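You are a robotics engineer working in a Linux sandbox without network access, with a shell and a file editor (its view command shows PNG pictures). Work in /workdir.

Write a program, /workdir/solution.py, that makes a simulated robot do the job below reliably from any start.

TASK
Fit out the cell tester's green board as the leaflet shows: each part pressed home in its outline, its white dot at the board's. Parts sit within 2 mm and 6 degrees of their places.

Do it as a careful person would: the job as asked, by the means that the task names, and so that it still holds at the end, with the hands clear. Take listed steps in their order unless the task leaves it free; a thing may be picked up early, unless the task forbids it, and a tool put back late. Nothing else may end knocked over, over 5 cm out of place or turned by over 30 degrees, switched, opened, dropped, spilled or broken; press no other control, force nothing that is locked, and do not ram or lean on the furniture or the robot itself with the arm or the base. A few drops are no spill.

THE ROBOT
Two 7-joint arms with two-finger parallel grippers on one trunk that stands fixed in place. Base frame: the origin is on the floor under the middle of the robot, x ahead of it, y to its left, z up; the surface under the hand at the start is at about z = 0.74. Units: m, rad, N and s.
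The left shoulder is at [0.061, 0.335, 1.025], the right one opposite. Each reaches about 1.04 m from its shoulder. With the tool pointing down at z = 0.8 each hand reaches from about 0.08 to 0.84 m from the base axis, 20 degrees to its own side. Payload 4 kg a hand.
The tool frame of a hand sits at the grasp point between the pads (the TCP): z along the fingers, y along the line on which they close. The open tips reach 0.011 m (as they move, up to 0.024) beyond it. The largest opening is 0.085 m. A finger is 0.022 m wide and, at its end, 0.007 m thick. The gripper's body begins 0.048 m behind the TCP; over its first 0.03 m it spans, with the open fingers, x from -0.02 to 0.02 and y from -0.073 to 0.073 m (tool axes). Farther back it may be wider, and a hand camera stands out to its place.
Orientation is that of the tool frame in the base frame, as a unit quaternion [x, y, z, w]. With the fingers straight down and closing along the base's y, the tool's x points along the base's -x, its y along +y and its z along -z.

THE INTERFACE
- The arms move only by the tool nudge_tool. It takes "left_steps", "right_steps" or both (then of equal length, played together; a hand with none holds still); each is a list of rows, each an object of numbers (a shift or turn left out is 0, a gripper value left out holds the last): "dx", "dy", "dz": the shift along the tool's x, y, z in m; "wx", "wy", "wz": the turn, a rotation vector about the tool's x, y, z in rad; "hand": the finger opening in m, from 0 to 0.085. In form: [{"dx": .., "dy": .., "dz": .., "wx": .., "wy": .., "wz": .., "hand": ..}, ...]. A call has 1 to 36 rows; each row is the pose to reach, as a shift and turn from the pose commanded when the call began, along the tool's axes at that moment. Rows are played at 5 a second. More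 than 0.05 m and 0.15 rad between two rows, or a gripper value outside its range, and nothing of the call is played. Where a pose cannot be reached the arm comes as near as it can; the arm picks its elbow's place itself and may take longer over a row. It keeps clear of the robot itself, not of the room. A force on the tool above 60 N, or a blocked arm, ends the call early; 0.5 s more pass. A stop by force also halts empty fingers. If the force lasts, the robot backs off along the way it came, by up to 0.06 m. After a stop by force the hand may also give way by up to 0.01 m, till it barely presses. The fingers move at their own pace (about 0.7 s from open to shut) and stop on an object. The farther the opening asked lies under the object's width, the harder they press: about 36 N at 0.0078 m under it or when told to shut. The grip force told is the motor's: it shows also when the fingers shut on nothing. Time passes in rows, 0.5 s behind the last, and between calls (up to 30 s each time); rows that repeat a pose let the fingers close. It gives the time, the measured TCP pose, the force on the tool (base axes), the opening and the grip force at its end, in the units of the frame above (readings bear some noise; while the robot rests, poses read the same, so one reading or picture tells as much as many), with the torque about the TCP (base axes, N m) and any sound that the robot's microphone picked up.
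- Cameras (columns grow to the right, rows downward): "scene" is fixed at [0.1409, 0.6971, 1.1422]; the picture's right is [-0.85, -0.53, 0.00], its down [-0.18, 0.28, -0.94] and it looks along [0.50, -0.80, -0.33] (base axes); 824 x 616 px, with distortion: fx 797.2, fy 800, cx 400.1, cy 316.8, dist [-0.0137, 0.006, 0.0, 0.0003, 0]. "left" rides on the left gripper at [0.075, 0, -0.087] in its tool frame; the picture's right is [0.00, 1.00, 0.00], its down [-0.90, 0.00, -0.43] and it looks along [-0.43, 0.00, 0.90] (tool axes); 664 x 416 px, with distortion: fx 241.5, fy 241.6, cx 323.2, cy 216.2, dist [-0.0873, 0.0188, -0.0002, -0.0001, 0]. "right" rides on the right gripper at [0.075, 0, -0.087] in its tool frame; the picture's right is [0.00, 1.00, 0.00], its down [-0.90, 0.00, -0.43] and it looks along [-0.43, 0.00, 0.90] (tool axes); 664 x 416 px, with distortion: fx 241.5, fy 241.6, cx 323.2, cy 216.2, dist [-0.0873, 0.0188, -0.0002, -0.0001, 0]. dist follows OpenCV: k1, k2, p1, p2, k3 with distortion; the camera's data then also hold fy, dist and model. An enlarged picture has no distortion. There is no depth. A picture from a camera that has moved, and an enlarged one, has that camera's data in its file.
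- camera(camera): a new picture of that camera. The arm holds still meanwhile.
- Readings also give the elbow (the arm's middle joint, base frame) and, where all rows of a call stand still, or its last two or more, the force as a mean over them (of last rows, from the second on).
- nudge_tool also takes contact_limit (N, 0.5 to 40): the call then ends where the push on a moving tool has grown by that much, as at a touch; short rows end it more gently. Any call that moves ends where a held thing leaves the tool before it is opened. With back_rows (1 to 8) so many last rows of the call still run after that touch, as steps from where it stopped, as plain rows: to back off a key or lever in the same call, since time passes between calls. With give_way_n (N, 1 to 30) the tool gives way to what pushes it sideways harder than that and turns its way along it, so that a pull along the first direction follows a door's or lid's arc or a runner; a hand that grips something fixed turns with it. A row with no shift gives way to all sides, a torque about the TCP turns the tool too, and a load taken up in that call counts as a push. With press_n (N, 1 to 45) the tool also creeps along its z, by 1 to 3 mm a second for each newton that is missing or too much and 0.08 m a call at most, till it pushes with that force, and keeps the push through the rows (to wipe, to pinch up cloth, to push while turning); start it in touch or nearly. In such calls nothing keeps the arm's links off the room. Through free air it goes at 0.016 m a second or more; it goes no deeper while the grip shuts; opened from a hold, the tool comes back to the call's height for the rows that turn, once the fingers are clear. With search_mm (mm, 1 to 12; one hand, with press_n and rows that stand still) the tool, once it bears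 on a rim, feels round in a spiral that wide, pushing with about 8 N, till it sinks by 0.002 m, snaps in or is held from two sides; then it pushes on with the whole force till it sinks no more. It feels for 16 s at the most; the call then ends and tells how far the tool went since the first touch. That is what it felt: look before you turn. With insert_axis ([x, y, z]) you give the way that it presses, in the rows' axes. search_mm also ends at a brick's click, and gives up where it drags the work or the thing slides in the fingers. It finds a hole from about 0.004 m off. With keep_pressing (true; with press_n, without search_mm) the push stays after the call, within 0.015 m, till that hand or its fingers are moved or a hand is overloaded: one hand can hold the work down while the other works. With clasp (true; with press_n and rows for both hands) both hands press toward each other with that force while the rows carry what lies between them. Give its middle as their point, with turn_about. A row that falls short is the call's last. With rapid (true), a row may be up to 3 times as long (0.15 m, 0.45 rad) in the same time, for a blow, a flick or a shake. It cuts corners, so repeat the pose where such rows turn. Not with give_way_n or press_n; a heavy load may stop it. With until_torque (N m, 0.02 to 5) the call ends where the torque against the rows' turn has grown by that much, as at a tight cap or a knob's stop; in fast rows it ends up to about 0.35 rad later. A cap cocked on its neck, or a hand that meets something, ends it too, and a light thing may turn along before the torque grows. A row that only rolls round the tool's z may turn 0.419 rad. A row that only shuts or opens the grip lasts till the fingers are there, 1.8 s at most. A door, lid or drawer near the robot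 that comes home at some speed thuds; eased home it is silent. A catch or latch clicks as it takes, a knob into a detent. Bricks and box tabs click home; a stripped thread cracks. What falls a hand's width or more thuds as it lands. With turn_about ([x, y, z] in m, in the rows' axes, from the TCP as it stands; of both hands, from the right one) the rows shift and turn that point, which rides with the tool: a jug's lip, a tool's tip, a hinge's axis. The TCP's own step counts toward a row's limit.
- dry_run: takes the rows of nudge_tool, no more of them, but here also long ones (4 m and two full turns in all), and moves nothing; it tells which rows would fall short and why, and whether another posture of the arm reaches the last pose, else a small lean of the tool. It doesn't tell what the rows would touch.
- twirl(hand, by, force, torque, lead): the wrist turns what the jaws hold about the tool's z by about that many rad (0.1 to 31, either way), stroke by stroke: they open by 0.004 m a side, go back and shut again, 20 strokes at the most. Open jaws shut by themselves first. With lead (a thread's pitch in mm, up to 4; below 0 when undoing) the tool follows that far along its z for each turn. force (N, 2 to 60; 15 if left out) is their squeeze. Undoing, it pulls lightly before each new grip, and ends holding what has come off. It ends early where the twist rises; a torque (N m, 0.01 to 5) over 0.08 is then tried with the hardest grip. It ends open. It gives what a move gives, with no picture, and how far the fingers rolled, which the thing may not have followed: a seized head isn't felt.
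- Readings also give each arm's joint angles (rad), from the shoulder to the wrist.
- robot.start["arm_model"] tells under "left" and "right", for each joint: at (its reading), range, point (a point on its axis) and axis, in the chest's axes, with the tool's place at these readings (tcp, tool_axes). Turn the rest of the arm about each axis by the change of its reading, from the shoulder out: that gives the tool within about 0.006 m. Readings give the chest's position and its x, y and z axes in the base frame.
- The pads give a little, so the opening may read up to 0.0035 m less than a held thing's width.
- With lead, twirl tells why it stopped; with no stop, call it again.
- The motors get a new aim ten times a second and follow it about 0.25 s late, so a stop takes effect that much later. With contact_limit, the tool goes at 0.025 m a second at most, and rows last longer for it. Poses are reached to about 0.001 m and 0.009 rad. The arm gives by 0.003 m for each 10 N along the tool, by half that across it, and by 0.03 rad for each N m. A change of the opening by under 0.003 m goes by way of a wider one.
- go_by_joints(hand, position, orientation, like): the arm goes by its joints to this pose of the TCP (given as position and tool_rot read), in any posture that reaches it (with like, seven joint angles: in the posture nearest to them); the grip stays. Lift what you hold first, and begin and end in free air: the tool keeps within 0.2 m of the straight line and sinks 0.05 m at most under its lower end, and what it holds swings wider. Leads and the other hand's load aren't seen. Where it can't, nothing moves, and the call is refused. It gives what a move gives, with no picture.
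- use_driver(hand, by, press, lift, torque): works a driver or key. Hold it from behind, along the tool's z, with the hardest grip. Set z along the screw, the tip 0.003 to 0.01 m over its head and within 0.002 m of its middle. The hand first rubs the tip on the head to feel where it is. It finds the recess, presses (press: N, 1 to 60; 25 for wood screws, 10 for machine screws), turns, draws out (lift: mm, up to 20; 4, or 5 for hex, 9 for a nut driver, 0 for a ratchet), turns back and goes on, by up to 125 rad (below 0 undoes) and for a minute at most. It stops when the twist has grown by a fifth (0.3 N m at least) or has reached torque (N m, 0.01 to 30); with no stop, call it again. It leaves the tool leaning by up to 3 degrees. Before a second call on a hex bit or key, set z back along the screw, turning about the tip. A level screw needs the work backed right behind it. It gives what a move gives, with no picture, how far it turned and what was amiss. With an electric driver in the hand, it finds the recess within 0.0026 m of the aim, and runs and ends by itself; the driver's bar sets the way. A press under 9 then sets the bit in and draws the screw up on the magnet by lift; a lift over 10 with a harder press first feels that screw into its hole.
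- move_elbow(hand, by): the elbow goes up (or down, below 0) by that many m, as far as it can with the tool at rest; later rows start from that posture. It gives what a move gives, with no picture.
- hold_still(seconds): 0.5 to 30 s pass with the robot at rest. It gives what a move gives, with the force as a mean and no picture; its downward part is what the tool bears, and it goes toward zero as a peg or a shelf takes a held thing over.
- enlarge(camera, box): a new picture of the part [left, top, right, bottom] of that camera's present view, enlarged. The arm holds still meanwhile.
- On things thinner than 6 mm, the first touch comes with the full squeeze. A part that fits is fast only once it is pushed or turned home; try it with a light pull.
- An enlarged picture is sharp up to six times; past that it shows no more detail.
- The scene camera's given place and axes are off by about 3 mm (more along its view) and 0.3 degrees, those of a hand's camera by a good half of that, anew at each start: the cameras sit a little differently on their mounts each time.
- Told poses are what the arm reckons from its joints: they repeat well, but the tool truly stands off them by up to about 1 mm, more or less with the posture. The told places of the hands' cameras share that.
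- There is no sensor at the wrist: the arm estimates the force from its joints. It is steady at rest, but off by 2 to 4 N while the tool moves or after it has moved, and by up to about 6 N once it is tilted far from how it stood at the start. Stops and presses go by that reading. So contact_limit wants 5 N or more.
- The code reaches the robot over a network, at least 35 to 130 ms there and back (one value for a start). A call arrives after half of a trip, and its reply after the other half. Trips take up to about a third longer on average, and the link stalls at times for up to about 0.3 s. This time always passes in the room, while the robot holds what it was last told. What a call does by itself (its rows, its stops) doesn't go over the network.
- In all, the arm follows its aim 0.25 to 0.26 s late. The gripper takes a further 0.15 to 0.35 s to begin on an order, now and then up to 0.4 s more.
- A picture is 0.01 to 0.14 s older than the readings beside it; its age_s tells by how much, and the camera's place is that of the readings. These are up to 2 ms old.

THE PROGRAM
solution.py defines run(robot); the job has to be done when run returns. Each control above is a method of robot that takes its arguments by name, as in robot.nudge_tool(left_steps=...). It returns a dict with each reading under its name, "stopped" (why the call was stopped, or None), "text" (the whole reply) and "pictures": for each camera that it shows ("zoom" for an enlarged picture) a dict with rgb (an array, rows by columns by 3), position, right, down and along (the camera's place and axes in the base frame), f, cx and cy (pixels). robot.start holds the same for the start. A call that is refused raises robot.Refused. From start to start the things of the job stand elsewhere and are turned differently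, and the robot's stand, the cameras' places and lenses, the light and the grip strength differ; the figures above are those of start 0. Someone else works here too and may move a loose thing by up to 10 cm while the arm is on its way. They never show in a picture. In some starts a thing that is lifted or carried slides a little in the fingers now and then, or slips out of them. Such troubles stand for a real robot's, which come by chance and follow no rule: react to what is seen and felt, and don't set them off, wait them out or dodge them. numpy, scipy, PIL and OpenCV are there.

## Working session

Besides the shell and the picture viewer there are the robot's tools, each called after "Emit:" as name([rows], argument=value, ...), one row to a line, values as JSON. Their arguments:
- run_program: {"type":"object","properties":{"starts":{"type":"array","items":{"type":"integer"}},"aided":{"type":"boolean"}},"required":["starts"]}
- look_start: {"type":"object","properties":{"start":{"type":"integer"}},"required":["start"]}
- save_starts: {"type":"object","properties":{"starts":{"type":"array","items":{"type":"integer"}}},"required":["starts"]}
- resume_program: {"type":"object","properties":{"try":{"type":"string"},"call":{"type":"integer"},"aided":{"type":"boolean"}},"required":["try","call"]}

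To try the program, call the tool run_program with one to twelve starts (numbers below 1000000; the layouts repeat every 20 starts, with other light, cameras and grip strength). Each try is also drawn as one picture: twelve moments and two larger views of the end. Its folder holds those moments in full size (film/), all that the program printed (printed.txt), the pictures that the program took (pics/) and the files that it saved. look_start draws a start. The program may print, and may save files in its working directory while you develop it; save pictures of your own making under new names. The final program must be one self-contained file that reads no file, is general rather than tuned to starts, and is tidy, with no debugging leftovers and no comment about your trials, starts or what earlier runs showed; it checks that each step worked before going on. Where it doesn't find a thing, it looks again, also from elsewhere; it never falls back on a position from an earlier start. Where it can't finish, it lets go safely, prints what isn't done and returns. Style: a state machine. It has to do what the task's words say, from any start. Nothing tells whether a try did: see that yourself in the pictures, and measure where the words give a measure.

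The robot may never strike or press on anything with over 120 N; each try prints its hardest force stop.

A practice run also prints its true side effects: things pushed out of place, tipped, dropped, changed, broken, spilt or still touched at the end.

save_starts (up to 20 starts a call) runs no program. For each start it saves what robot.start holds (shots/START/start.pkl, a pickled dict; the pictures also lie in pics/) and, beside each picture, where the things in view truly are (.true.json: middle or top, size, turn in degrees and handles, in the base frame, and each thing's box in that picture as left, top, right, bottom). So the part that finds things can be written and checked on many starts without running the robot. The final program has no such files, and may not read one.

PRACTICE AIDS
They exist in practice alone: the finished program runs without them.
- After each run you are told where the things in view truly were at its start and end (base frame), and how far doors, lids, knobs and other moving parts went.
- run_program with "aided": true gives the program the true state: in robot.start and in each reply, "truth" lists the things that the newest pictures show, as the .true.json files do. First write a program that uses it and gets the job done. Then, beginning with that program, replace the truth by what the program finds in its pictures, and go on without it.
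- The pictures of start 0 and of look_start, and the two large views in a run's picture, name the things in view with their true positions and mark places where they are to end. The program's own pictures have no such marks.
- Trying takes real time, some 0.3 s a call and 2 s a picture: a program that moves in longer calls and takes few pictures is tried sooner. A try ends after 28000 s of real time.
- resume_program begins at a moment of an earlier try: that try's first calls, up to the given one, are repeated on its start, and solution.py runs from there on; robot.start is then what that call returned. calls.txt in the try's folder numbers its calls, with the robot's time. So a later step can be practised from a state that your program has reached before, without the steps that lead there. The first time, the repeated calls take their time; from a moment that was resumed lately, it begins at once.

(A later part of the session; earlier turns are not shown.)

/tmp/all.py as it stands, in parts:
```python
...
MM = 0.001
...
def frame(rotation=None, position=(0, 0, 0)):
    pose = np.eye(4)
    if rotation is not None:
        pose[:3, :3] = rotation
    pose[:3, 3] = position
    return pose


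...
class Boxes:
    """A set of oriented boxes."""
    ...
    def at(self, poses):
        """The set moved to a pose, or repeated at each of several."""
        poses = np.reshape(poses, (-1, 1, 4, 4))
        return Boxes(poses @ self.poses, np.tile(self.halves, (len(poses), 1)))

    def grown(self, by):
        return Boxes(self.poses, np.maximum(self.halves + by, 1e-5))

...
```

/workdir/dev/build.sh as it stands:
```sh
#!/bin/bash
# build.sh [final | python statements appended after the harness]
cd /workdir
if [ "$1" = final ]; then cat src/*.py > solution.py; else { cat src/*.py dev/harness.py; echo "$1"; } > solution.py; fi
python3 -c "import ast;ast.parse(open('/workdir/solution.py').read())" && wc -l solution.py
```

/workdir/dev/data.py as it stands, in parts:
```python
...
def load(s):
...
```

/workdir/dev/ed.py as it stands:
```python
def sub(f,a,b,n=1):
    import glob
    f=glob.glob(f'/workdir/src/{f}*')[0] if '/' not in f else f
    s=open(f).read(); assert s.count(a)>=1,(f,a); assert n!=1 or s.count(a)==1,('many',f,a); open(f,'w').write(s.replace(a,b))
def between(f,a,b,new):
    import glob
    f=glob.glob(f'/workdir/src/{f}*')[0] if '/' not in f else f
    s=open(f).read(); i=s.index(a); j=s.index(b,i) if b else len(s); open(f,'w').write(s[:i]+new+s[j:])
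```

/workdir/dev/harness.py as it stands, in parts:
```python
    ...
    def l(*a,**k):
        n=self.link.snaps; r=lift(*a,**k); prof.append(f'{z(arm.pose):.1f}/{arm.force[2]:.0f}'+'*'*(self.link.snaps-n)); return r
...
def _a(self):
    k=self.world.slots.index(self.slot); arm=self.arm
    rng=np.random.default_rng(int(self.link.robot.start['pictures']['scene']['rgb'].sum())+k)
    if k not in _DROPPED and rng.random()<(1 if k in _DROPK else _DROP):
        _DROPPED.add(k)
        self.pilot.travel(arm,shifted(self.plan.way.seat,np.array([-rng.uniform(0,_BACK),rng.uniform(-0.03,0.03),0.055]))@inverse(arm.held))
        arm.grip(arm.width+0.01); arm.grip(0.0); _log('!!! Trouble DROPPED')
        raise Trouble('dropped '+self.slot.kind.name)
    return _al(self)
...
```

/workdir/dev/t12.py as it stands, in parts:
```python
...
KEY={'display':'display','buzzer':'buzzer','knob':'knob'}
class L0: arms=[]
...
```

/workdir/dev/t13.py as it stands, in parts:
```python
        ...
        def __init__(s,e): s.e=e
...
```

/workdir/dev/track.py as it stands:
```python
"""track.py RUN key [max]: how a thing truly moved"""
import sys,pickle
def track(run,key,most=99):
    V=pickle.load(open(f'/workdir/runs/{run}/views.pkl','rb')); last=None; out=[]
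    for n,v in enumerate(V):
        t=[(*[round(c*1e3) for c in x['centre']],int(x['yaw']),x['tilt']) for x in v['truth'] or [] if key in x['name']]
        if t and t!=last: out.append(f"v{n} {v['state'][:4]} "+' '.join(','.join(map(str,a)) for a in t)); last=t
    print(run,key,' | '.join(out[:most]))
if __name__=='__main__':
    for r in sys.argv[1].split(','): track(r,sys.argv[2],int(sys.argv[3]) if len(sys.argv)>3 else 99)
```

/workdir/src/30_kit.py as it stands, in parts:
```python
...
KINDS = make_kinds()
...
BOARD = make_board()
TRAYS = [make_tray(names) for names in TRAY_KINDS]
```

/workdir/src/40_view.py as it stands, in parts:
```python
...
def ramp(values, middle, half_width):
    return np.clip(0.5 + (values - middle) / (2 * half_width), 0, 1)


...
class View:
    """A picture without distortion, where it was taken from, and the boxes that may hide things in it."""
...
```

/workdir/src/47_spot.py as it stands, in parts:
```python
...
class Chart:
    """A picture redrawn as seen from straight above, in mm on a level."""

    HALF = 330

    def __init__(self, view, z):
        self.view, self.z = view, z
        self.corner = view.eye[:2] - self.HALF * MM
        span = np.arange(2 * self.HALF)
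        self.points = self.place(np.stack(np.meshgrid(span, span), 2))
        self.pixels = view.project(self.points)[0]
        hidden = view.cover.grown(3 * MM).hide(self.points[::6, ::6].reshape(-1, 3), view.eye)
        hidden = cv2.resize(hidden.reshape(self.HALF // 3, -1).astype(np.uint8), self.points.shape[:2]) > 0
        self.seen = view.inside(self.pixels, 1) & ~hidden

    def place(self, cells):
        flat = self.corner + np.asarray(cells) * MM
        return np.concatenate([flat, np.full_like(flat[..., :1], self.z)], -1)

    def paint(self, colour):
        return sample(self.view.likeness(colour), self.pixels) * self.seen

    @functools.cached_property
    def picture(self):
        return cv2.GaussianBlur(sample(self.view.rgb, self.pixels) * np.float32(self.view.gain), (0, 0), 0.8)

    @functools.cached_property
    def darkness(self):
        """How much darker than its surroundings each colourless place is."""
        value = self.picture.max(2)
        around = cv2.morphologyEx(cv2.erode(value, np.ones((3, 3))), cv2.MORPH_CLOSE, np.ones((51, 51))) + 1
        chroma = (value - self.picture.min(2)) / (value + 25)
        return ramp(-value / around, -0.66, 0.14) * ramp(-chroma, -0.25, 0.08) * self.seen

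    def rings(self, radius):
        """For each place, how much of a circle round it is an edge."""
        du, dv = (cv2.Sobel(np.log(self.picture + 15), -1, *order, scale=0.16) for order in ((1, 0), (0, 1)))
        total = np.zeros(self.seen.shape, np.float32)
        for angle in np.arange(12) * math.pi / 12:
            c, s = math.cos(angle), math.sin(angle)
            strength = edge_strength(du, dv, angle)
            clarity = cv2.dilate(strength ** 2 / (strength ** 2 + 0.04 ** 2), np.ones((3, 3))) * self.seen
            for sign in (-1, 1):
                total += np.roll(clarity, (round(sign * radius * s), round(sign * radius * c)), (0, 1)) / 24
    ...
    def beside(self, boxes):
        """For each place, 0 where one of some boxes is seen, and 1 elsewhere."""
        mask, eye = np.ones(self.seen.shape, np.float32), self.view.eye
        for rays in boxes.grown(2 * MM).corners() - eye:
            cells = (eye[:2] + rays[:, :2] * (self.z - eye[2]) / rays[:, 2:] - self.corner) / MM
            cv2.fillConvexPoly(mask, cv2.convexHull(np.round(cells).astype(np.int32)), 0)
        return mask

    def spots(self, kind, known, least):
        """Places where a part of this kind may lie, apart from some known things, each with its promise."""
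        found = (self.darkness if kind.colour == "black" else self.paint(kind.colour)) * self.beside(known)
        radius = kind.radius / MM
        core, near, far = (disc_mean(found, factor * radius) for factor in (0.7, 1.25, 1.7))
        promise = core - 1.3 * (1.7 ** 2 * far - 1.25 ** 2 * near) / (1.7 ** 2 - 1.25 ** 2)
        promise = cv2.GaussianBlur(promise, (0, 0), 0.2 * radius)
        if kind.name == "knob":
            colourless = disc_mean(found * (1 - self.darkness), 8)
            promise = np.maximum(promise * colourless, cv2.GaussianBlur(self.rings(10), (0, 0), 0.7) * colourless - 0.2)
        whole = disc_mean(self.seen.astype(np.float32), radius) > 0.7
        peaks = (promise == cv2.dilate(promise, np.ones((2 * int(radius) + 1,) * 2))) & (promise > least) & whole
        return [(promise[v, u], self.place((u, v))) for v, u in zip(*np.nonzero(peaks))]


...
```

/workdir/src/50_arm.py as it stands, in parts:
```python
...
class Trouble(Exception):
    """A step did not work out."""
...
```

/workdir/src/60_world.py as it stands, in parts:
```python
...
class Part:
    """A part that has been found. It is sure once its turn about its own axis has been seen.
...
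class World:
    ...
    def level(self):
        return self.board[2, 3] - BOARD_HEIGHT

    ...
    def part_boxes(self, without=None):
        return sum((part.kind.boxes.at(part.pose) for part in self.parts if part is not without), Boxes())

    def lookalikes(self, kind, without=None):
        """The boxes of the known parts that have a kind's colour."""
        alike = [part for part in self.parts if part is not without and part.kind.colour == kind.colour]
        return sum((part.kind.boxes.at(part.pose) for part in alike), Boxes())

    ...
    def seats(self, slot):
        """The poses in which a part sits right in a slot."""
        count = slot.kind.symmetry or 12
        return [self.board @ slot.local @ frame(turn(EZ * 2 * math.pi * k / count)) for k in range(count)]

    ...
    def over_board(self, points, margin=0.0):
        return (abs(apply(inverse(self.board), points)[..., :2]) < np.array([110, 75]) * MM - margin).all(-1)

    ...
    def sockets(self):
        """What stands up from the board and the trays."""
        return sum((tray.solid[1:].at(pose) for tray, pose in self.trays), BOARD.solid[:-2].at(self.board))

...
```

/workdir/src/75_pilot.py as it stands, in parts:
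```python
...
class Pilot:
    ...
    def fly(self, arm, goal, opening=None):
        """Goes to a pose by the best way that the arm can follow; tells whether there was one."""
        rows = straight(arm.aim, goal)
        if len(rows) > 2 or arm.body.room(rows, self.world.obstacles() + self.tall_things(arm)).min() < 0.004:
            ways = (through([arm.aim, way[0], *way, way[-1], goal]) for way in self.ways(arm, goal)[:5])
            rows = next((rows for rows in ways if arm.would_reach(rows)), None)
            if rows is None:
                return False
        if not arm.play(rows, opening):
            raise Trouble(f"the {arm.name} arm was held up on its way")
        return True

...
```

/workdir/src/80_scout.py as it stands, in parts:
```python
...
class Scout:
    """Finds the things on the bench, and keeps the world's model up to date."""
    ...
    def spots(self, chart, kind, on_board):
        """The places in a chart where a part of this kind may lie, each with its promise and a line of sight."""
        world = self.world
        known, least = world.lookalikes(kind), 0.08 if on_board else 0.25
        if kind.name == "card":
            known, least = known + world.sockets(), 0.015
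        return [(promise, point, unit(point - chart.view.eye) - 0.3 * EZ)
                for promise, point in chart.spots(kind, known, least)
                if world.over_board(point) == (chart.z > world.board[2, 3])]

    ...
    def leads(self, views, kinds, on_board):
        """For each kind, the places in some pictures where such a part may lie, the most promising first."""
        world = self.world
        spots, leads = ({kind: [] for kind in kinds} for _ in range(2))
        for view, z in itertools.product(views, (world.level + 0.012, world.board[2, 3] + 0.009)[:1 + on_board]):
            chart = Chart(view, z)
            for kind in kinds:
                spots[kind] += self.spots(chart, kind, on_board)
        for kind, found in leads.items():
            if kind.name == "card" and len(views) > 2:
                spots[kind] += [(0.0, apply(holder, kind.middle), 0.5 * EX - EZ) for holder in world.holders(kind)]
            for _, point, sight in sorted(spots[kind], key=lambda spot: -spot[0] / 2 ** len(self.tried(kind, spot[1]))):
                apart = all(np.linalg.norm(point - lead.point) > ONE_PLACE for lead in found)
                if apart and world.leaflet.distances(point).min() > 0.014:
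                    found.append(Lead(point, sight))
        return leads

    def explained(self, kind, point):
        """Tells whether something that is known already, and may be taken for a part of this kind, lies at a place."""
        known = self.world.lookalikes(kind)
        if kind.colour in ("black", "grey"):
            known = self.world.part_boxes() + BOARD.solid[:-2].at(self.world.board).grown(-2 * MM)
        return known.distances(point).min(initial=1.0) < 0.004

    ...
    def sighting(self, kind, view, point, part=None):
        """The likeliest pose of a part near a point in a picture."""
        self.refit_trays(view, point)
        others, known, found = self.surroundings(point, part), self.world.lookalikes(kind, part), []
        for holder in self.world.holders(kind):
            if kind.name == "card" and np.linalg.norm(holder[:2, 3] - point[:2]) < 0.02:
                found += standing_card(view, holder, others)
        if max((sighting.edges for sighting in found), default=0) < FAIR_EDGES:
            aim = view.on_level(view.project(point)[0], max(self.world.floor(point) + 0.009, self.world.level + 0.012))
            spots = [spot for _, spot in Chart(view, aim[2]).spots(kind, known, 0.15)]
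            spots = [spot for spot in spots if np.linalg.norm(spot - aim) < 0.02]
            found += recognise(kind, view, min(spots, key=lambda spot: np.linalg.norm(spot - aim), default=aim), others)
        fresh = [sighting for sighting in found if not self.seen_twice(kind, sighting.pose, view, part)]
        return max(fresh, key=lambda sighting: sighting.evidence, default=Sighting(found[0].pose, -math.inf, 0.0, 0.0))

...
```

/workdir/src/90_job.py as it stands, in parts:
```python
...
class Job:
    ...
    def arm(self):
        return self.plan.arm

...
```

```bash
cd /workdir/dev; cat > t14.py <<'EOF'
from t12 import *
for c in pickle.load(open('/workdir/v/dark.pkl','rb')):
    e=c['e']; P=e['pose']
    v=View(dict(right=P[:3,0],down=P[:3,1],along=P[:3,2],position=P[:3,3],f=e['f'],cx=e['centre'][0],cy=e['centre'][1],rgb=cv2.imdecode(e['jpg'],1)[...,::-1].copy()),None,Boxes(*e['cover']),e['gain'])
    W=World(c['board']); W.trays=[(TRAYS[k],P) for k,P in c['trays']]; b=W.board
    W.leaflet=Boxes.between(((0,-225,-30),(120,225,305))).at(frame(None,(b[0,3]+0.16,b[1,3],W.level)))
    for k in c['seated']:
        s=W.slots[k]; s.part=Part(s.kind,W.seats(s)[0]); s.part.seated=True; W.parts.append(s.part)
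    S=Scout(L0,W,None); out=[]
    for name in KEY:
        kind=KINDS[name]; ls=[l for l in S.leads([v],[kind],True)[kind] if not S.explained(kind,l.point)]
        r=[k for k,l in enumerate(ls) if np.linalg.norm(l.point[:2]-c['t'][:2])<0.014]
        on=sum(W.over_board(l.point) for l in ls)
        out.append(f'{name[0]}:'+(f'RANK {r[0] if r else "-"} ' if name==c['name'] else '')+f'{on}/{len(ls)}')
    print(c['run'][-11:],c['n'],' '.join(out),flush=True)
EOF
timeout 250 python3 t14.py > /tmp/old.txt
cat > /tmp/e5.py <<'EOF'
from ed import *
sub('80_','''        known, least = world.lookalikes(kind), 0.08 if on_board else 0.25
        if kind.name == "card":
            known, least = known + world.sockets(), 0.015
''','''        known, least = world.lookalikes(kind), 0.015 if kind.name == "card" else 0.08 if on_board else 0.25
        if kind.colour in ("red", "black", "grey"):
            known += world.sockets() if kind.name == "card" else BOARD.solid[:-2].at(world.board)
''')
sub('80_','''        known = self.world.lookalikes(kind)
        if kind.colour in ("black", "grey"):
            known = self.world.part_boxes() + BOARD.solid[:-2].at(self.world.board).grown(-2 * MM)
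''','''        known = self.world.part_boxes() if kind.colour in ("black", "grey") else self.world.lookalikes(kind)
''')
EOF
PYTHONPATH=$PYTHONPATH:/workdir/dev python3 /tmp/e5.py; timeout 250 python3 t14.py > /tmp/new.txt; paste /tmp/old.txt <(cut -d' ' -f3- /tmp/new.txt) | column -t -s$'\t'
```

```text
bash: column: command not found
```

```bash
paste -d'|' /tmp/old.txt <(cut -d' ' -f3- /tmp/new.txt)
```

```text
020_start18 165 d:3/3 b:RANK 0 13/28 k:18/41|d:3/3 b:RANK 0 15/30 k:24/48
020_start2 52 d:RANK - 8/11 b:10/21 k:26/60|d:RANK - 2/5 b:11/21 k:28/63
020_start2 57 d:RANK - 7/11 b:12/24 k:25/41|d:RANK - 2/6 b:12/24 k:25/41
020_start2 58 d:RANK - 6/6 b:10/10 k:23/30|d:RANK - 2/2 b:10/11 k:23/31
020_start2 63 d:RANK 0 6/8 b:8/17 k:25/38|d:RANK 0 3/5 b:13/22 k:26/40
022_start15 53 d:RANK 4 5/5 b:10/12 k:26/40|d:RANK - 5/5 b:18/21 k:24/40
022_start17 131 d:RANK 0 4/4 b:4/21 k:22/47|d:RANK 0 2/2 b:6/23 k:22/47
022_start17 132 d:RANK 0 3/5 b:20/42 k:13/45|d:RANK 0 1/3 b:7/29 k:8/41
022_start2 119 d:RANK 0 5/5 b:7/19 k:14/32|d:RANK - 3/3 b:7/19 k:17/35
26_start119 52 d:RANK - 6/11 b:9/22 k:29/64|d:RANK 0 4/9 b:9/23 k:30/65
26_start119 62 d:RANK 0 7/8 b:6/22 k:11/47|d:RANK 0 1/2 b:3/19 k:7/48
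26_start119 63 d:RANK 0 5/6 b:5/11 k:10/36|d:RANK 0 1/2 b:3/9 k:9/35
27_start205 46 d:RANK - 4/6 b:10/26 k:26/57|d:RANK 0 4/6 b:16/32 k:29/61
27_start205 56 d:RANK - 3/5 b:10/28 k:12/48|d:RANK 0 1/3 b:5/22 k:14/49
27_start205 57 d:RANK - 7/7 b:9/13 k:12/27|d:RANK 0 1/2 b:10/14 k:16/32
27_start205 73 d:RANK - 5/7 b:14/25 k:26/44|d:RANK - 4/6 b:18/29 k:28/46
```

```bash
cd /workdir/dev; python3 show.py 020_start2 52,57 022_start15 53 022_start2 119 027_start205 73 020_start2 58 -n -c 3 -s 0.75
```

```text
(no output)
```

View /workdir/v/s.png

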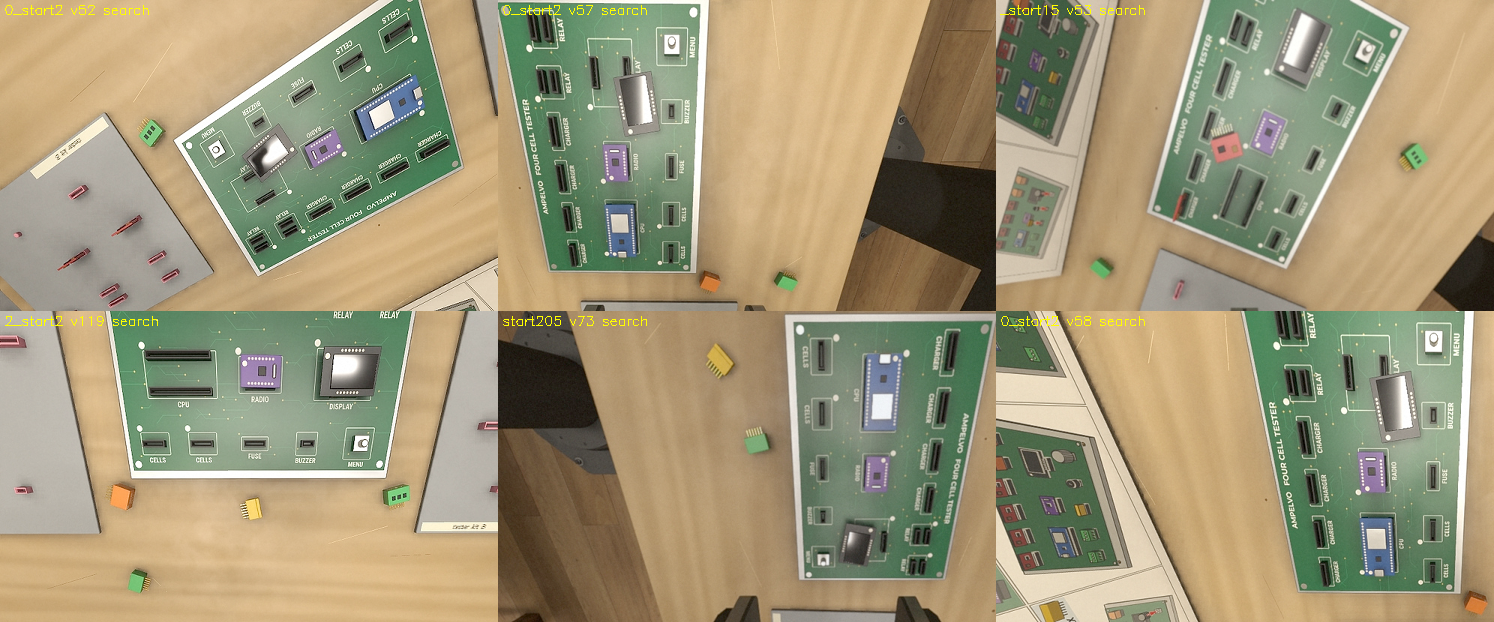

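```bash
cd /workdir/dev; cat > /tmp/e6.py <<'EOF'
from ed import *
sub('47_','''    """A picture redrawn as seen from straight above, in mm on a level."""
''','''    """A picture redrawn as seen from straight above, in mm on a level; green tells that this is the board's."""
''')
sub('47_','''    def __init__(self, view, z):
        self.view, self.z = view, z
''','''    def __init__(self, view, z, green):
        self.view, self.z, self.green = view, z, green
''')
sub('47_','''    @functools.cached_property
    def darkness(self):
        """How much darker than its surroundings each colourless place is."""
        value = self.picture.max(2)
        around = cv2.morphologyEx(cv2.erode(value, np.ones((3, 3))), cv2.MORPH_CLOSE, np.ones((51, 51))) + 1
        chroma = (value - self.picture.min(2)) / (value + 25)
        return ramp(-value / around, -0.66, 0.14) * ramp(-chroma, -0.25, 0.08) * self.seen
''','''    @functools.cached_property
    def dullness(self):
        """How much each place lacks a colour. On the board, the pale green under a lamp's glare is a colour too."""
        red, green, blue = cv2.split(self.picture / (self.picture.max(2, keepdims=True) + 25))
        dull = ramp(-np.ptp([red, green, blue], axis=0), -0.25, 0.08) * self.seen
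        return dull * ramp(np.maximum(red, blue) - green, -0.045, 0.025) if self.green else dull

    @functools.cached_property
    def darkness(self):
        """How much darker than its surroundings each colourless place is."""
        value = self.picture.max(2)
        around = cv2.morphologyEx(cv2.erode(value, np.ones((3, 3))), cv2.MORPH_CLOSE, np.ones((51, 51))) + 1
        return ramp(-value / around, -0.66, 0.14) * self.dullness
''')
sub('47_','''        found = (self.darkness if kind.colour == "black" else self.paint(kind.colour)) * self.beside(known)
''','''        found = self.darkness if kind.colour == "black" else self.paint(kind.colour)
        if self.green and kind.name in ("display", "knob"):
            found = self.dullness
        found = found * self.beside(known)
''')
sub('80_','''        known, least = world.lookalikes(kind), 0.015 if kind.name == "card" else 0.08 if on_board else 0.25
        if kind.colour in ("red", "black", "grey"):
            known += world.sockets() if kind.name == "card" else BOARD.solid[:-2].at(world.board)
''','''        known, least = world.lookalikes(kind), 0.08 if on_board else 0.25
        if kind.name == "card":
            known, least = known + world.sockets(), 0.015
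        elif kind.colour in ("black", "grey"):
            known += BOARD.solid[:-2].at(world.board) + (world.part_boxes() if chart.green else Boxes())
''')
sub('80_','''== (chart.z > world.board[2, 3])]''','''== chart.green]''')
sub('80_','''chart = Chart(view, z)''','''chart = Chart(view, z, z > world.board[2, 3])''')
sub('80_','''            spots = [spot for _, spot in Chart(view, aim[2]).spots(kind, known, 0.15)]
''','''            spots = [spot for _, spot in Chart(view, aim[2], self.world.over_board(point)).spots(kind, known, 0.15)]
''')
EOF
PYTHONPATH=$PYTHONPATH:/workdir/dev python3 /tmp/e6.py; timeout 250 python3 t14.py > /tmp/new.txt; paste -d'|' /tmp/old.txt <(cut -d' ' -f3- /tmp/new.txt)
```

```text
020_start18 165 d:3/3 b:RANK 0 13/28 k:18/41|d:6/6 b:RANK 0 1/16 k:6/30
020_start2 52 d:RANK - 8/11 b:10/21 k:26/60|d:RANK 0 5/8 b:3/13 k:3/38
020_start2 57 d:RANK - 7/11 b:12/24 k:25/41|d:RANK 0 1/5 b:3/15 k:1/17
020_start2 58 d:RANK - 6/6 b:10/10 k:23/30|d:RANK 0 1/1 b:3/4 k:1/9
020_start2 63 d:RANK 0 6/8 b:8/17 k:25/38|d:RANK 0 4/6 b:3/12 k:2/16
022_start15 53 d:RANK 4 5/5 b:10/12 k:26/40|d:RANK 0 5/5 b:4/7 k:6/22
022_start17 131 d:RANK 0 4/4 b:4/21 k:22/47|d:RANK 0 4/4 b:2/19 k:3/28
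022_start17 132 d:RANK 0 3/5 b:20/42 k:13/45|d:RANK 0 1/3 b:3/25 k:0/33
022_start2 119 d:RANK 0 5/5 b:7/19 k:14/32|d:RANK 0 3/3 b:2/14 k:2/20
26_start119 52 d:RANK - 6/11 b:9/22 k:29/64|d:RANK 0 4/9 b:2/16 k:5/40
26_start119 62 d:RANK 0 7/8 b:6/22 k:11/47|d:RANK 0 2/3 b:2/18 k:0/41
26_start119 63 d:RANK 0 5/6 b:5/11 k:10/36|d:RANK 0 1/2 b:2/8 k:0/26
27_start205 46 d:RANK - 4/6 b:10/26 k:26/57|d:RANK 0 4/6 b:3/19 k:5/37
27_start205 56 d:RANK - 3/5 b:10/28 k:12/48|d:RANK 0 1/3 b:2/19 k:0/35
27_start205 57 d:RANK - 7/7 b:9/13 k:12/27|d:RANK 0 3/4 b:3/7 k:0/16
27_start205 73 d:RANK - 5/7 b:14/25 k:26/44|d:RANK 0 3/5 b:3/14 k:3/21
```

```bash
cd /workdir/dev; cat > /tmp/e7.py <<'EOF'
from ed import *
sub('75_','''            raise Trouble(f"the {arm.name} arm was held up on its way")
''','''            emptied = arm.load and arm.width < 0.002
            raise Trouble(f"the {arm.load.kind.name} has left the hand" if emptied else f"the {arm.name} arm was held up")
''')
EOF
PYTHONPATH=$PYTHONPATH:/workdir/dev python3 /tmp/e7.py; cd ..; awk 'length>120{print FILENAME":"FNR}' src/*.py; dev/build.sh "_ONLY=[1,2,11,12]; _DROPK=(2,11,12); _BACK=-0.0001; _LIMIT=1500"; sed -i 's/-rng.uniform(0,_BACK)/-_BACK*rng.random()/' dev/harness.py;  dev/build.sh "_ONLY=[1,2,11,12]; _DROPK=(2,11,12); _BACK=-0.025; _LIMIT=1500"
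```

```text
src/75_pilot.py:62
3001 solution.py
3001 solution.py
```

Emit:
run_program(starts=[208,209,212,213,215,216], aided=true)

```text
start 208: the program ran to its end; ended at 929 s after 653 calls; force stops 0; side effects: none; picture: runs/028_start208/film.png
truly, at the start (base frame, m): processor module middle [0.591, 0.208, 0.753], turned -139.0 degrees; relay middle [0.778, 0.221, 0.751], turned 94.0 degrees; charger card middle [0.684, 0.234, 0.763], turned -87.0 degrees; charger card middle [0.618, 0.368, 0.763], turned -87.0 degrees; terminal plug middle [0.602, 0.323, 0.752], turned -76.0 degrees; fuse middle [0.658, 0.45, 0.743], turned -160.0 degrees; buzzer middle [0.531, 0.145, 0.748], turned -140.0 degrees; display module middle [0.455, -0.085, 0.746], turned 26.0 degrees; radio module middle [0.617, -0.328, 0.752], turned 147.0 degrees; relay middle [0.595, -0.118, 0.748], turned 178.0 degrees; charger card middle [0.623, -0.191, 0.763], turned -87.0 degrees; charger card middle [0.627, -0.265, 0.763], turned -87.0 degrees; terminal plug middle [0.529, -0.041, 0.746], turned 165.0 degrees; knurled knob middle [0.521, -0.139, 0.749], turned -150.0 degrees; first module board middle [0.622, 0.302, 0.747], turned -87.0 degrees; green main board middle [0.65, 0.03, 0.759], turned -90.0 degrees
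truly, at the end (base frame, m): processor module middle [0.591, 0.208, 0.753], turned -139.0 degrees; relay middle [0.778, 0.221, 0.751], turned 94.0 degrees; charger card middle [0.684, 0.234, 0.763], turned -87.0 degrees; charger card middle [0.618, 0.368, 0.763], turned -87.0 degrees; terminal plug middle [0.602, 0.323, 0.752], turned -76.0 degrees; fuse middle [0.658, 0.45, 0.743], turned -160.0 degrees; buzzer middle [0.596, -0.01, 0.772], turned -90.0 degrees; display module middle [0.644, -0.035, 0.77], turned -90.0 degrees; radio module middle [0.644, 0.031, 0.77], turned -90.0 degrees; relay middle [0.593, -0.128, 0.748], turned 139.0 degrees; charger card middle [0.623, -0.191, 0.763], turned -87.0 degrees; charger card middle [0.627, -0.265, 0.763], turned -87.0 degrees; terminal plug middle [0.529, -0.041, 0.746], turned 165.0 degrees; knurled knob middle [0.596, -0.054, 0.778], turned 51.0 degrees; black lead middle [0.727, -0.532, 0.742]; green lead middle [0.728, -0.632, 0.742]
Trouble: dropped display
Trouble: the knob is not seen in the hand
Trouble: the knob is not seen in the hand
Trouble: the knob is not seen in the hand
Trouble: dropped knob
Trouble: dropped buzzer
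Not fitted: processor, card, card, card, card, relay, relay, plug, plug, fuse
done 4 t 928.6

start 209: the program ran to its end; ended at 1268 s after 848 calls; force stops 0; side effects: ct buzzer0 on the floor; picture: runs/028_start209/film.png
truly, at the start (base frame, m): processor module middle [0.703, 0.259, 0.747], turned -120.0 degrees; relay middle [0.468, 0.25, 0.757], turned 179.0 degrees; charger card middle [0.614, 0.224, 0.763], turned -92.0 degrees; charger card middle [0.561, 0.364, 0.763], turned -92.0 degrees; terminal plug middle [0.44, 0.307, 0.746], turned 115.0 degrees; fuse middle [0.465, 0.198, 0.748], turned -123.0 degrees; buzzer middle [0.641, 0.455, 0.748], turned 53.0 degrees; display module middle [0.424, -0.133, 0.746], turned -9.0 degrees; radio module middle [0.599, -0.368, 0.746], turned 85.0 degrees; relay middle [0.536, -0.339, 0.757], turned 91.0 degrees; charger card middle [0.56, -0.174, 0.763], turned -90.0 degrees; charger card middle [0.56, -0.248, 0.763], turned -90.0 degrees; terminal plug middle [0.694, -0.229, 0.746], turned 129.0 degrees; knurled knob middle [0.453, -0.007, 0.748], turned 39.0 degrees; second module board middle [0.56, -0.24, 0.747], turned -90.0 degrees; green main board middle [0.6, 0.03, 0.759], turned -90.0 degrees
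truly, at the end (base frame, m): processor module middle [0.703, 0.259, 0.747], turned -120.0 degrees; relay middle [0.468, 0.25, 0.757], turned 179.0 degrees; charger card middle [0.614, 0.224, 0.763], turned -92.0 degrees; charger card middle [0.561, 0.364, 0.763], turned -92.0 degrees; terminal plug middle [0.44, 0.307, 0.746], turned 115.0 degrees; fuse middle [0.465, 0.198, 0.748], turned -123.0 degrees; buzzer middle [0.292, 0.605, 0.008], turned -167.0 degrees; display module middle [0.594, -0.036, 0.77], turned -90.0 degrees; relay middle [0.536, -0.339, 0.757], turned 91.0 degrees; charger card middle [0.56, -0.174, 0.763], turned -90.0 degrees; terminal plug middle [0.694, -0.229, 0.746], turned 129.0 degrees; knurled knob middle [0.546, -0.054, 0.778], turned -59.0 degrees; black lead middle [0.677, -0.532, 0.742]; green lead middle [0.678, -0.632, 0.742]; yellow lead middle [0.677, -0.432, 0.742]; first module board middle [0.558, 0.298, 0.747], turned -92.0 degrees
Trouble: dropped display
Trouble: dropped knob
Trouble: no buzzer was found
Trouble: no buzzer was found
Trouble: no buzzer was found
Trouble: the buzzer takes too many tries
Not fitted: processor, card, card, card, card, relay, relay, plug, plug, buzzer, fuse
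done 3 t 1268.4

start 212: the program ran to its end; ended at 890 s after 601 calls; force stops 0; side effects: none; picture: runs/028_start212/film.png
truly, at the start (base frame, m): processor module middle [0.546, 0.307, 0.749], turned -151.0 degrees; relay middle [0.415, 0.059, 0.751], turned -1.0 degrees; charger card middle [0.62, 0.116, 0.763], turned -89.0 degrees; charger card middle [0.561, 0.254, 0.763], turned -89.0 degrees; terminal plug middle [0.437, 0.213, 0.746], turned 82.0 degrees; fuse middle [0.48, -0.1, 0.743], turned -59.0 degrees; buzzer middle [0.606, 0.329, 0.748], turned -160.0 degrees; display module middle [0.466, -0.163, 0.746], turned -14.0 degrees; radio module middle [0.73, -0.031, 0.746], turned 98.0 degrees; relay middle [0.548, -0.436, 0.757], turned -66.0 degrees; charger card middle [0.537, -0.303, 0.763], turned -90.0 degrees; charger card middle [0.537, -0.377, 0.763], turned -90.0 degrees; terminal plug middle [0.387, -0.207, 0.746], turned 91.0 degrees; knurled knob middle [0.705, -0.275, 0.748], turned -4.0 degrees; first module board middle [0.561, 0.188, 0.747], turned -89.0 degrees; second module board middle [0.537, -0.369, 0.747], turned -90.0 degrees
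truly, at the end (base frame, m): processor module middle [0.546, 0.307, 0.749], turned -151.0 degrees; relay middle [0.415, 0.059, 0.751], turned -1.0 degrees; charger card middle [0.62, 0.116, 0.763], turned -89.0 degrees; charger card middle [0.561, 0.254, 0.763], turned -89.0 degrees; terminal plug middle [0.437, 0.213, 0.746], turned 82.0 degrees; fuse middle [0.482, -0.099, 0.743], turned -63.0 degrees; buzzer middle [0.546, -0.11, 0.772], turned 90.0 degrees; display module middle [0.594, -0.136, 0.771], turned -90.0 degrees; radio module middle [0.594, -0.07, 0.77], turned -90.0 degrees; relay middle [0.548, -0.436, 0.757], turned -66.0 degrees; charger card middle [0.537, -0.303, 0.763], turned -90.0 degrees; charger card middle [0.537, -0.377, 0.763], turned -90.0 degrees; terminal plug middle [0.387, -0.207, 0.746], turned 91.0 degrees; knurled knob middle [0.546, -0.154, 0.778], turned 1.0 degrees; second module board middle [0.537, -0.369, 0.747], turned -90.0 degrees; yellow lead middle [0.677, -0.532, 0.742]
Trouble: dropped display
Trouble: dropped knob
Trouble: dropped buzzer
Not fitted: processor, card, card, card, card, relay, relay, plug, plug, fuse
done 4 t 889.9

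start 213: the program ran to its end; ended at 755 s after 516 calls; force stops 0; side effects: none; picture: runs/028_start213/film.png
truly, at the start (base frame, m): processor module middle [0.697, 0.323, 0.747], turned -59.0 degrees; relay middle [0.474, 0.286, 0.757], turned 4.0 degrees; charger card middle [0.618, 0.128, 0.763], turned -90.0 degrees; charger card middle [0.56, 0.266, 0.763], turned -90.0 degrees; terminal plug middle [0.482, -0.062, 0.746], turned 33.0 degrees; fuse middle [0.581, 0.317, 0.749], turned 161.0 degrees; buzzer middle [0.471, -0.138, 0.748], turned -138.0 degrees; display module middle [0.476, -0.357, 0.752], turned 180.0 degrees; radio module middle [0.414, -0.256, 0.746], turned 46.0 degrees; relay middle [0.685, -0.283, 0.751], turned 157.0 degrees; charger card middle [0.555, -0.257, 0.763], turned -90.0 degrees; charger card middle [0.555, -0.331, 0.763], turned -90.0 degrees; terminal plug middle [0.656, -0.481, 0.746], turned -109.0 degrees; knurled knob middle [0.465, -0.098, 0.748], turned 130.0 degrees; second module board middle [0.555, -0.323, 0.747], turned -90.0 degrees; green main board middle [0.6, -0.07, 0.759], turned -90.0 degrees
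truly, at the end (base frame, m): processor module middle [0.697, 0.323, 0.747], turned -59.0 degrees; relay middle [0.474, 0.286, 0.757], turned 4.0 degrees; charger card middle [0.618, 0.128, 0.763], turned -90.0 degrees; charger card middle [0.56, 0.266, 0.763], turned -90.0 degrees; terminal plug middle [0.482, -0.062, 0.746], turned 33.0 degrees; fuse middle [0.581, 0.317, 0.749], turned 161.0 degrees; buzzer middle [0.546, -0.11, 0.772], turned -89.0 degrees; display module middle [0.594, -0.136, 0.77], turned -90.0 degrees; radio module middle [0.594, -0.07, 0.77], turned -90.0 degrees; relay middle [0.685, -0.283, 0.751], turned 157.0 degrees; charger card middle [0.555, -0.257, 0.763], turned -90.0 degrees; charger card middle [0.555, -0.331, 0.763], turned -90.0 degrees; terminal plug middle [0.656, -0.481, 0.746], turned -109.0 degrees; knurled knob middle [0.546, -0.154, 0.778], turned -85.0 degrees; yellow lead middle [0.677, -0.532, 0.742]; black lead middle [0.677, -0.632, 0.742]
Trouble: dropped display
Trouble: dropped knob
Trouble: dropped buzzer
Not fitted: processor, card, card, card, card, relay, relay, plug, plug, fuse
done 4 t 755.4

start 215: the program ran to its end; ended at 896 s after 651 calls; force stops 0; side effects: none; picture: runs/028_start215/film.png
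truly, at the start (base frame, m): processor module middle [0.423, 0.061, 0.747], turned 106.0 degrees; relay middle [0.586, 0.306, 0.757], turned -36.0 degrees; charger card middle [0.618, 0.128, 0.763], turned -90.0 degrees; charger card middle [0.56, 0.266, 0.763], turned -90.0 degrees; terminal plug middle [0.709, 0.139, 0.746], turned 157.0 degrees; fuse middle [0.547, 0.182, 0.748], turned -91.0 degrees; buzzer middle [0.581, 0.217, 0.754], turned 70.0 degrees; display module middle [0.614, -0.238, 0.752], turned -105.0 degrees; radio module middle [0.7, -0.259, 0.746], turned 5.0 degrees; relay middle [0.554, -0.479, 0.751], turned -71.0 degrees; charger card middle [0.56, -0.274, 0.763], turned -90.0 degrees; charger card middle [0.56, -0.348, 0.763], turned -90.0 degrees; terminal plug middle [0.455, -0.101, 0.746], turned 157.0 degrees; knurled knob middle [0.441, -0.362, 0.748], turned 43.0 degrees; second module board middle [0.56, -0.34, 0.747], turned -90.0 degrees; green main board middle [0.6, -0.07, 0.759], turned -90.0 degrees
truly, at the end (base frame, m): processor module middle [0.423, 0.061, 0.747], turned 106.0 degrees; relay middle [0.586, 0.306, 0.757], turned -36.0 degrees; charger card middle [0.618, 0.128, 0.763], turned -90.0 degrees; charger card middle [0.56, 0.266, 0.763], turned -90.0 degrees; terminal plug middle [0.709, 0.139, 0.746], turned 157.0 degrees; fuse middle [0.547, 0.182, 0.748], turned -91.0 degrees; buzzer middle [0.546, -0.11, 0.773], turned -90.0 degrees; display module middle [0.594, -0.136, 0.77], turned -90.0 degrees; radio module middle [0.594, -0.07, 0.77], turned -90.0 degrees; relay middle [0.554, -0.479, 0.751], turned -71.0 degrees; charger card middle [0.56, -0.274, 0.763], turned -90.0 degrees; charger card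 middle [0.56, -0.348, 0.763], turned -90.0 degrees; terminal plug middle [0.455, -0.101, 0.746], turned 156.0 degrees; knurled knob middle [0.546, -0.154, 0.778], turned -50.0 degrees; yellow lead middle [0.677, -0.532, 0.742]; second module board middle [0.56, -0.34, 0.747], turned -90.0 degrees
Trouble: dropped display
Trouble: dropped knob
Trouble: dropped buzzer
Not fitted: processor, card, card, card, card, relay, relay, plug, plug, fuse
done 4 t 896.4

start 216: the program ran to its end; ended at 793 s after 569 calls; force stops 0; side effects: none; picture: runs/028_start216/film.png
truly, at the start (base frame, m): processor module middle [0.481, 0.167, 0.747], turned 83.0 degrees; relay middle [0.501, 0.019, 0.751], turned -63.0 degrees; charger card middle [0.678, 0.104, 0.763], turned -90.0 degrees; charger card middle [0.619, 0.241, 0.763], turned -90.0 degrees; terminal plug middle [0.489, -0.048, 0.746], turned -178.0 degrees; fuse middle [0.567, 0.113, 0.753], turned -19.0 degrees; buzzer middle [0.617, 0.329, 0.748], turned -80.0 degrees; display module middle [0.749, -0.259, 0.746], turned -33.0 degrees; radio module middle [0.442, -0.09, 0.746], turned 8.0 degrees; relay middle [0.46, -0.234, 0.751], turned 68.0 degrees; charger card middle [0.61, -0.274, 0.763], turned -90.0 degrees; charger card middle [0.61, -0.348, 0.763], turned -90.0 degrees; terminal plug middle [0.637, -0.264, 0.752], turned -11.0 degrees; knurled knob middle [0.528, -0.372, 0.754], turned 103.0 degrees; second module board middle [0.61, -0.34, 0.747], turned -90.0 degrees; green main board middle [0.65, -0.07, 0.759], turned -90.0 degrees
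truly, at the end (base frame, m): processor module middle [0.481, 0.167, 0.747], turned 83.0 degrees; relay middle [0.501, 0.019, 0.751], turned -63.0 degrees; charger card middle [0.678, 0.104, 0.763], turned -90.0 degrees; charger card middle [0.619, 0.241, 0.763], turned -90.0 degrees; terminal plug middle [0.489, -0.048, 0.746], turned -178.0 degrees; fuse middle [0.567, 0.113, 0.753], turned -19.0 degrees; buzzer middle [0.596, -0.11, 0.772], turned -90.0 degrees; display module middle [0.644, -0.136, 0.77], turned -90.0 degrees; radio module middle [0.644, -0.07, 0.77], turned -90.0 degrees; relay middle [0.46, -0.234, 0.751], turned 68.0 degrees; charger card middle [0.61, -0.274, 0.763], turned -90.0 degrees; charger card middle [0.61, -0.348, 0.763], turned -90.0 degrees; terminal plug middle [0.637, -0.264, 0.752], turned -11.0 degrees; knurled knob middle [0.596, -0.154, 0.778], turned 122.0 degrees; second module board middle [0.61, -0.34, 0.747], turned -90.0 degrees; yellow lead middle [0.727, -0.532, 0.742]
Trouble: dropped display
Trouble: dropped knob
Trouble: dropped buzzer
Trouble: the buzzer was not gripped
Not fitted: processor, card, card, card, card, relay, relay, plug, plug, fuse
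done 4 t 793.5
```

```bash
cd /workdir; (cd dev; python3 track.py 028_start209 buzzer; python3 track.py 028_start208 knob); grep -n 'buzzer' runs/028_start209/log.txt | head -14 | cut -c1-150; awk '/APPROACH buzzer/{f=1} f{print; n++} n>32{exit}' runs/028_start209/log.txt | cut -c1-200
```

```text
028_start209 buzzer v0 surv 641,455,748,53,0 | v58 appr 292,605,8,-167,180
028_start208 knob v0 surv 521,-139,749,-150,90 | v55 insp 521,-138,802,-150,90 | v56 insp 521,-139,829,-150,90 | v58 appr 518,25,748,143,0 | v60 insp 518,25,800,142,0 | v61 sear 612,-99,749,-4,90 | v64 insp 613,-98,801,-4,90 | v65 appr 516,30,749,-135,90 | v68 insp 515,31,800,-134,90 | v69 hand 536,1,811,-123,53 | v71 insp 536,1,811,-124,53 | v72 alig 597,-55,793,51,0 | v74 veri 596,-53,778,51,0 | v95 veri 596,-54,778,51,0
17: 163.4 #94     v24 sight buzzer ev 102 e 0.98 c 0.67 at [640.3 455.1 747.9] tilt 3 1.9s
158: 490.2 #355 APPROACH buzzer12
160: 500.4 #360     v58 sight buzzer ev -97 e 0.15 c 0.09 at [638.5 460.3 755.8] tilt 112 1.7s
162: 500.4 #360 SEARCH buzzer12
164: 577.1 #403     v72 sight buzzer ev -53 e 0.29 c 0.23 at [238.6 -125.3 752.6] tilt 91 0.6s
165: 582.1 #407     v73 sight buzzer ev -71 e 0.38 c 0.09 at [245.3 -415.8 746.5] tilt 77 1.2s
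166: 586.6 #411     v74 sight buzzer ev 10 e 0.33 c 0.65 at [240.2 -336.5 749.7] tilt 87 1.6s
167: 593.4 #415     v75 sight buzzer ev -71 e 0.36 c 0.10 at [236.2 -329.4 751.1] tilt 86 0.9s
168: 598.9 #419     v76 sight buzzer ev -83 e 0.22 c 0.10 at [340.5 134.8 753.2] tilt 93 0.6s
169: 603.1 #423     v77 sight buzzer ev -66 e 0.38 c 0.10 at [340.7 -220.5 744.9] tilt 92 1.4s
170: 608.7 #427     v78 sight buzzer ev -68 e 0.36 c 0.11 at [244.7 219.3 752.1] tilt 87 1.5s
171: 613.8 #431     v79 sight buzzer ev -70 e 0.35 c 0.10 at [240.1 -314.0 760.0] tilt 90 0.9s
172: 618.4 #435     v80 sight buzzer ev -69 e 0.35 c 0.10 at [246.1 373.2 755.2] tilt 90 1.1s
174: 680.5 #471     v93 sight buzzer ev -65 e 0.36 c 0.12 at [331.7 338.9 751.7] tilt 91 1.5s
 490.2 #355 APPROACH buzzer12
 490.2 #355     plan l Seating 0.2 y0@[0 0 -3] 2.1s
 500.4 #360     v58 sight buzzer ev -97 e 0.15 c 0.09 at [638.5 460.3 755.8] tilt 112 1.7s
 500.4 #360     now False [640.4 455.1 749.7] tilt 3 0.98
 500.4 #360 SEARCH buzzer12
 541.2 #398     board [600.1 30.9 762.8][0.0 0.0 -90.0] trays 2 cal [np.True_, np.True_] 31s
 577.1 #403     v72 sight buzzer ev -53 e 0.29 c 0.23 at [238.6 -125.3 752.6] tilt 91 0.6s
 582.1 #407     v73 sight buzzer ev -71 e 0.38 c 0.09 at [245.3 -415.8 746.5] tilt 77 1.2s
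 586.6 #411     v74 sight buzzer ev 10 e 0.33 c 0.65 at [240.2 -336.5 749.7] tilt 87 1.6s
 593.4 #415     v75 sight buzzer ev -71 e 0.36 c 0.10 at [236.2 -329.4 751.1] tilt 86 0.9s
 598.9 #419     v76 sight buzzer ev -83 e 0.22 c 0.10 at [340.5 134.8 753.2] tilt 93 0.6s
 603.1 #423     v77 sight buzzer ev -66 e 0.38 c 0.10 at [340.7 -220.5 744.9] tilt 92 1.4s
 608.7 #427     v78 sight buzzer ev -68 e 0.36 c 0.11 at [244.7 219.3 752.1] tilt 87 1.5s
 613.8 #431     v79 sight buzzer ev -70 e 0.35 c 0.10 at [240.1 -314.0 760.0] tilt 90 0.9s
 618.4 #435     v80 sight buzzer ev -69 e 0.35 c 0.10 at [246.1 373.2 755.2] tilt 90 1.1s
 647.7 #467     board [599.8 29.7 762.4][-0.0 -0.0 -90.0] trays 2 cal [np.True_, np.True_] 25s
 680.5 #471     v93 sight buzzer ev -65 e 0.36 c 0.12 at [331.7 338.9 751.7] tilt 91 1.5s
 688.8 #477     v94 sight buzzer ev -75 e 0.25 c 0.16 at [332.5 -24.5 751.9] tilt 92 0.6s
 692.6 #481     v95 sight buzzer ev -78 e 0.29 c 0.16 at [332.2 -39.3 751.6] tilt 90 0.6s
 702.4 #488     v96 sight buzzer ev 55 e 0.47 c 0.81 at [797.5 -511.9 746.1] tilt 86 1.6s
 708.7 #493     v97 sight buzzer ev 87 e 0.43 c 0.94 at [792.2 -511.5 751.2] tilt 97 1.1s
 714.2 #497     v98 sight buzzer ev 69 e 0.41 c 0.87 at [794.3 -553.8 754.4] tilt 131 0.9s
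 720.7 #502     v99 sight buzzer ev 76 e 0.48 c 0.86 at [794.9 -555.6 747.6] tilt 109 1.1s
 727.8 #507     v100 sight buzzer ev 93 e 0.49 c 0.92 at [794.3 -506.4 747.2] tilt 120 1.5s
 736.9 #511     v101 sight buzzer ev 62 e 0.35 c 0.87 at [793.7 -552.9 747.3] tilt 104 1.2s
 736.9 #511 !!! Trouble no buzzer was found
 736.9 #511 RECOVER buzzer12
 739.8 #513 SEARCH buzzer12
 777.1 #550     board [600.2 31.1 762.9][0.0 0.0 -89.9] trays 2 cal [np.True_, np.True_] 31s
 811.9 #554     v115 sight buzzer ev -61 e 0.39 c 0.12 at [243.8 184.4 754.7] tilt 91 1.0s
 817.7 #559     v116 sight buzzer ev -1 e 0.26 c 0.63 at [243.5 27.7 752.2] tilt 88 0.7s
 822.7 #563     v117 sight buzzer ev -80 e 0.29 c 0.13 at [239.0 43.3 753.3] tilt 52 0.6s
 828.9 #567     v118 sight buzzer ev -83 e 0.28 c 0.12 at [245.0 425.6 750.9] tilt 78 0.7s
```

```bash
cd /workdir; awk '/APPROACH knob/{f=1} f{print; n++} /DROPPED/&&f{exit}' runs/028_start208/log.txt | grep -v 'settle\|tray' | cut -c1-170 | head -70
```

```text
 393.9 #282 APPROACH knob11
 393.9 #282     plan l Handover 6.8 y90@[-4 -0 -7] > y0@[0 0 6] 4.6s
 415.7 #291     v53 sight knob ev 102 e 0.66 c 1.00 at [521.1 -139.9 752.1] tilt 89 1.6s
 415.7 #291     now True [520.7 -139.3 750.4] tilt 89 0.84
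 415.7 #291     plan r Seating 3.5 y30@[3 0 -0] 2.0s
 432.2 #298     v54 sight knob ev 36 e 0.28 c 0.98 at [522.8 -140.7 750.2] tilt 27 1.3s
 432.2 #298     now True [521.1 -138.5 750.3] tilt 90 0.84
 432.2 #298 PICK knob11
 446.9 #311     nudge r {'contact_limit': 9.0} pos [514.3 -126.6 765.9] F [0.6 1.3 -0.4] w 33.7  
 448.8 #313     nudge r {'contact_limit': 9.0} pos [514.6 -127.9 765.2] F [0.1 1.3 0.0] w 33.7  
 450.7 #315     nudge r {'contact_limit': 9.0} pos [514.3 -127.0 765.6] F [0.5 0.6 0.0] w 33.7  
 455.9 #319 INSPECT knob11
 458.0 #322     v55 hold failed
 458.0 #322 !!! Trouble the knob is not seen in the hand
 458.0 #322 RECOVER knob11
 462.8 #325 INSPECT knob11
 463.9 #327     v56 hold failed
 463.9 #327 !!! Trouble the knob is not seen in the hand
 463.9 #327 RECOVER knob11
 467.8 #330 INSPECT knob11
 468.9 #332     v57 hold failed
 468.9 #332 !!! Trouble the knob is not seen in the hand
 468.9 #332 RECOVER knob11
 472.9 #335 PUT_ASIDE knob11
 472.9 #335 SET_DOWN knob11
 479.8 #340     nudge r {'contact_limit': 6.0} pos [518.7 23.8 777.3] F [1.6 -0.7 1.4] w 18.5  
 482.9 #341     nudge r {'contact_limit': 6.0} pos [519.3 24.1 771.5] F [1.2 -1.1 1.4] w 18.5 TOUCH 
 484.0 #342     release at [-0.2 0.6 0.1][-0.2 -0.1 -0.1] F [1.2 -1.2 1.1]
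 486.8 #344 APPROACH knob11
 486.8 #344     plan r Seating -0.2 y15@[-6 -0 4] 1.4s
 491.3 #348     v58 sight knob ev 155 e 0.88 c 1.00 at [518.9 25.3 748.3] tilt 4 0.8s
 491.3 #348     now True [518.9 25.1 749.3] tilt 4 0.88
 491.3 #348     plan l Seating 0.0 y0@[0 0 3] 1.5s
 504.1 #354     v59 sight knob ev 90 e 0.67 c 0.91 at [518.0 24.5 748.7] tilt 0 1.4s
 504.1 #354     now True [518.0 24.5 748.7] tilt 0 0.88
 504.1 #354 PICK knob11
 510.4 #358     nudge l {'contact_limit': 9.0} pos [518.5 24.5 767.4] F [-0.5 -1.5 -0.3] w 34.4  
 516.9 #363 INSPECT knob11
 518.0 #365     v60 hold d [-0.0 0.0 0.2] [0.0 -0.1 -0.0] e 0.60 c 0.88  
 518.0 #365     plan l Seating 0.0 y0@[0 -0 3] 0.0s
 524.8 #370 !!! Trouble DROPPED
```

```bash
cd /workdir/runs/028_start209; ls . film | head -40; grep -n -i 'thud\|heard' calls.txt log.txt | cut -c1-200 | head; sed -n 352,363p calls.txt | cut -c1-220; cd ../../dev; python3 show.py 028_start209 5,24,58,59 -n
```

```text
.:
calls.txt
film
film.png
log.txt
pics
printed.txt
solution.py
views.pkl

film:
00_0s.png
01_40s.png
02_109s.png
03_156s.png
04_217s.png
05_301s.png
06_374s.png
07_516s.png
08_752s.png
09_963s.png
10_1143s.png
11_1268s.png
log.txt:111: 371.3 #263     nudge r {} pos [593.9 -35.0 791.7] F [-3.2 -0.8 9.7] w 41.9  heard: snap
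log.txt:152: 480.1 #345     nudge r {} pos [546.3 -53.4 797.9] F [-1.3 2.1 5.8] w 20.0  heard: snap
352 489.1 s hold_still
353 490.2 s hold_still
354 490.3 s enlarge
355 490.4 s enlarge
356 494.3 s dry_run
357 498.2 s nudge_tool
358 499.4 s hold_still
359 500.4 s hold_still
360 500.6 s enlarge
361 502.5 s dry_run
362 504.7 s nudge_tool
363 505.8 s hold_still
```

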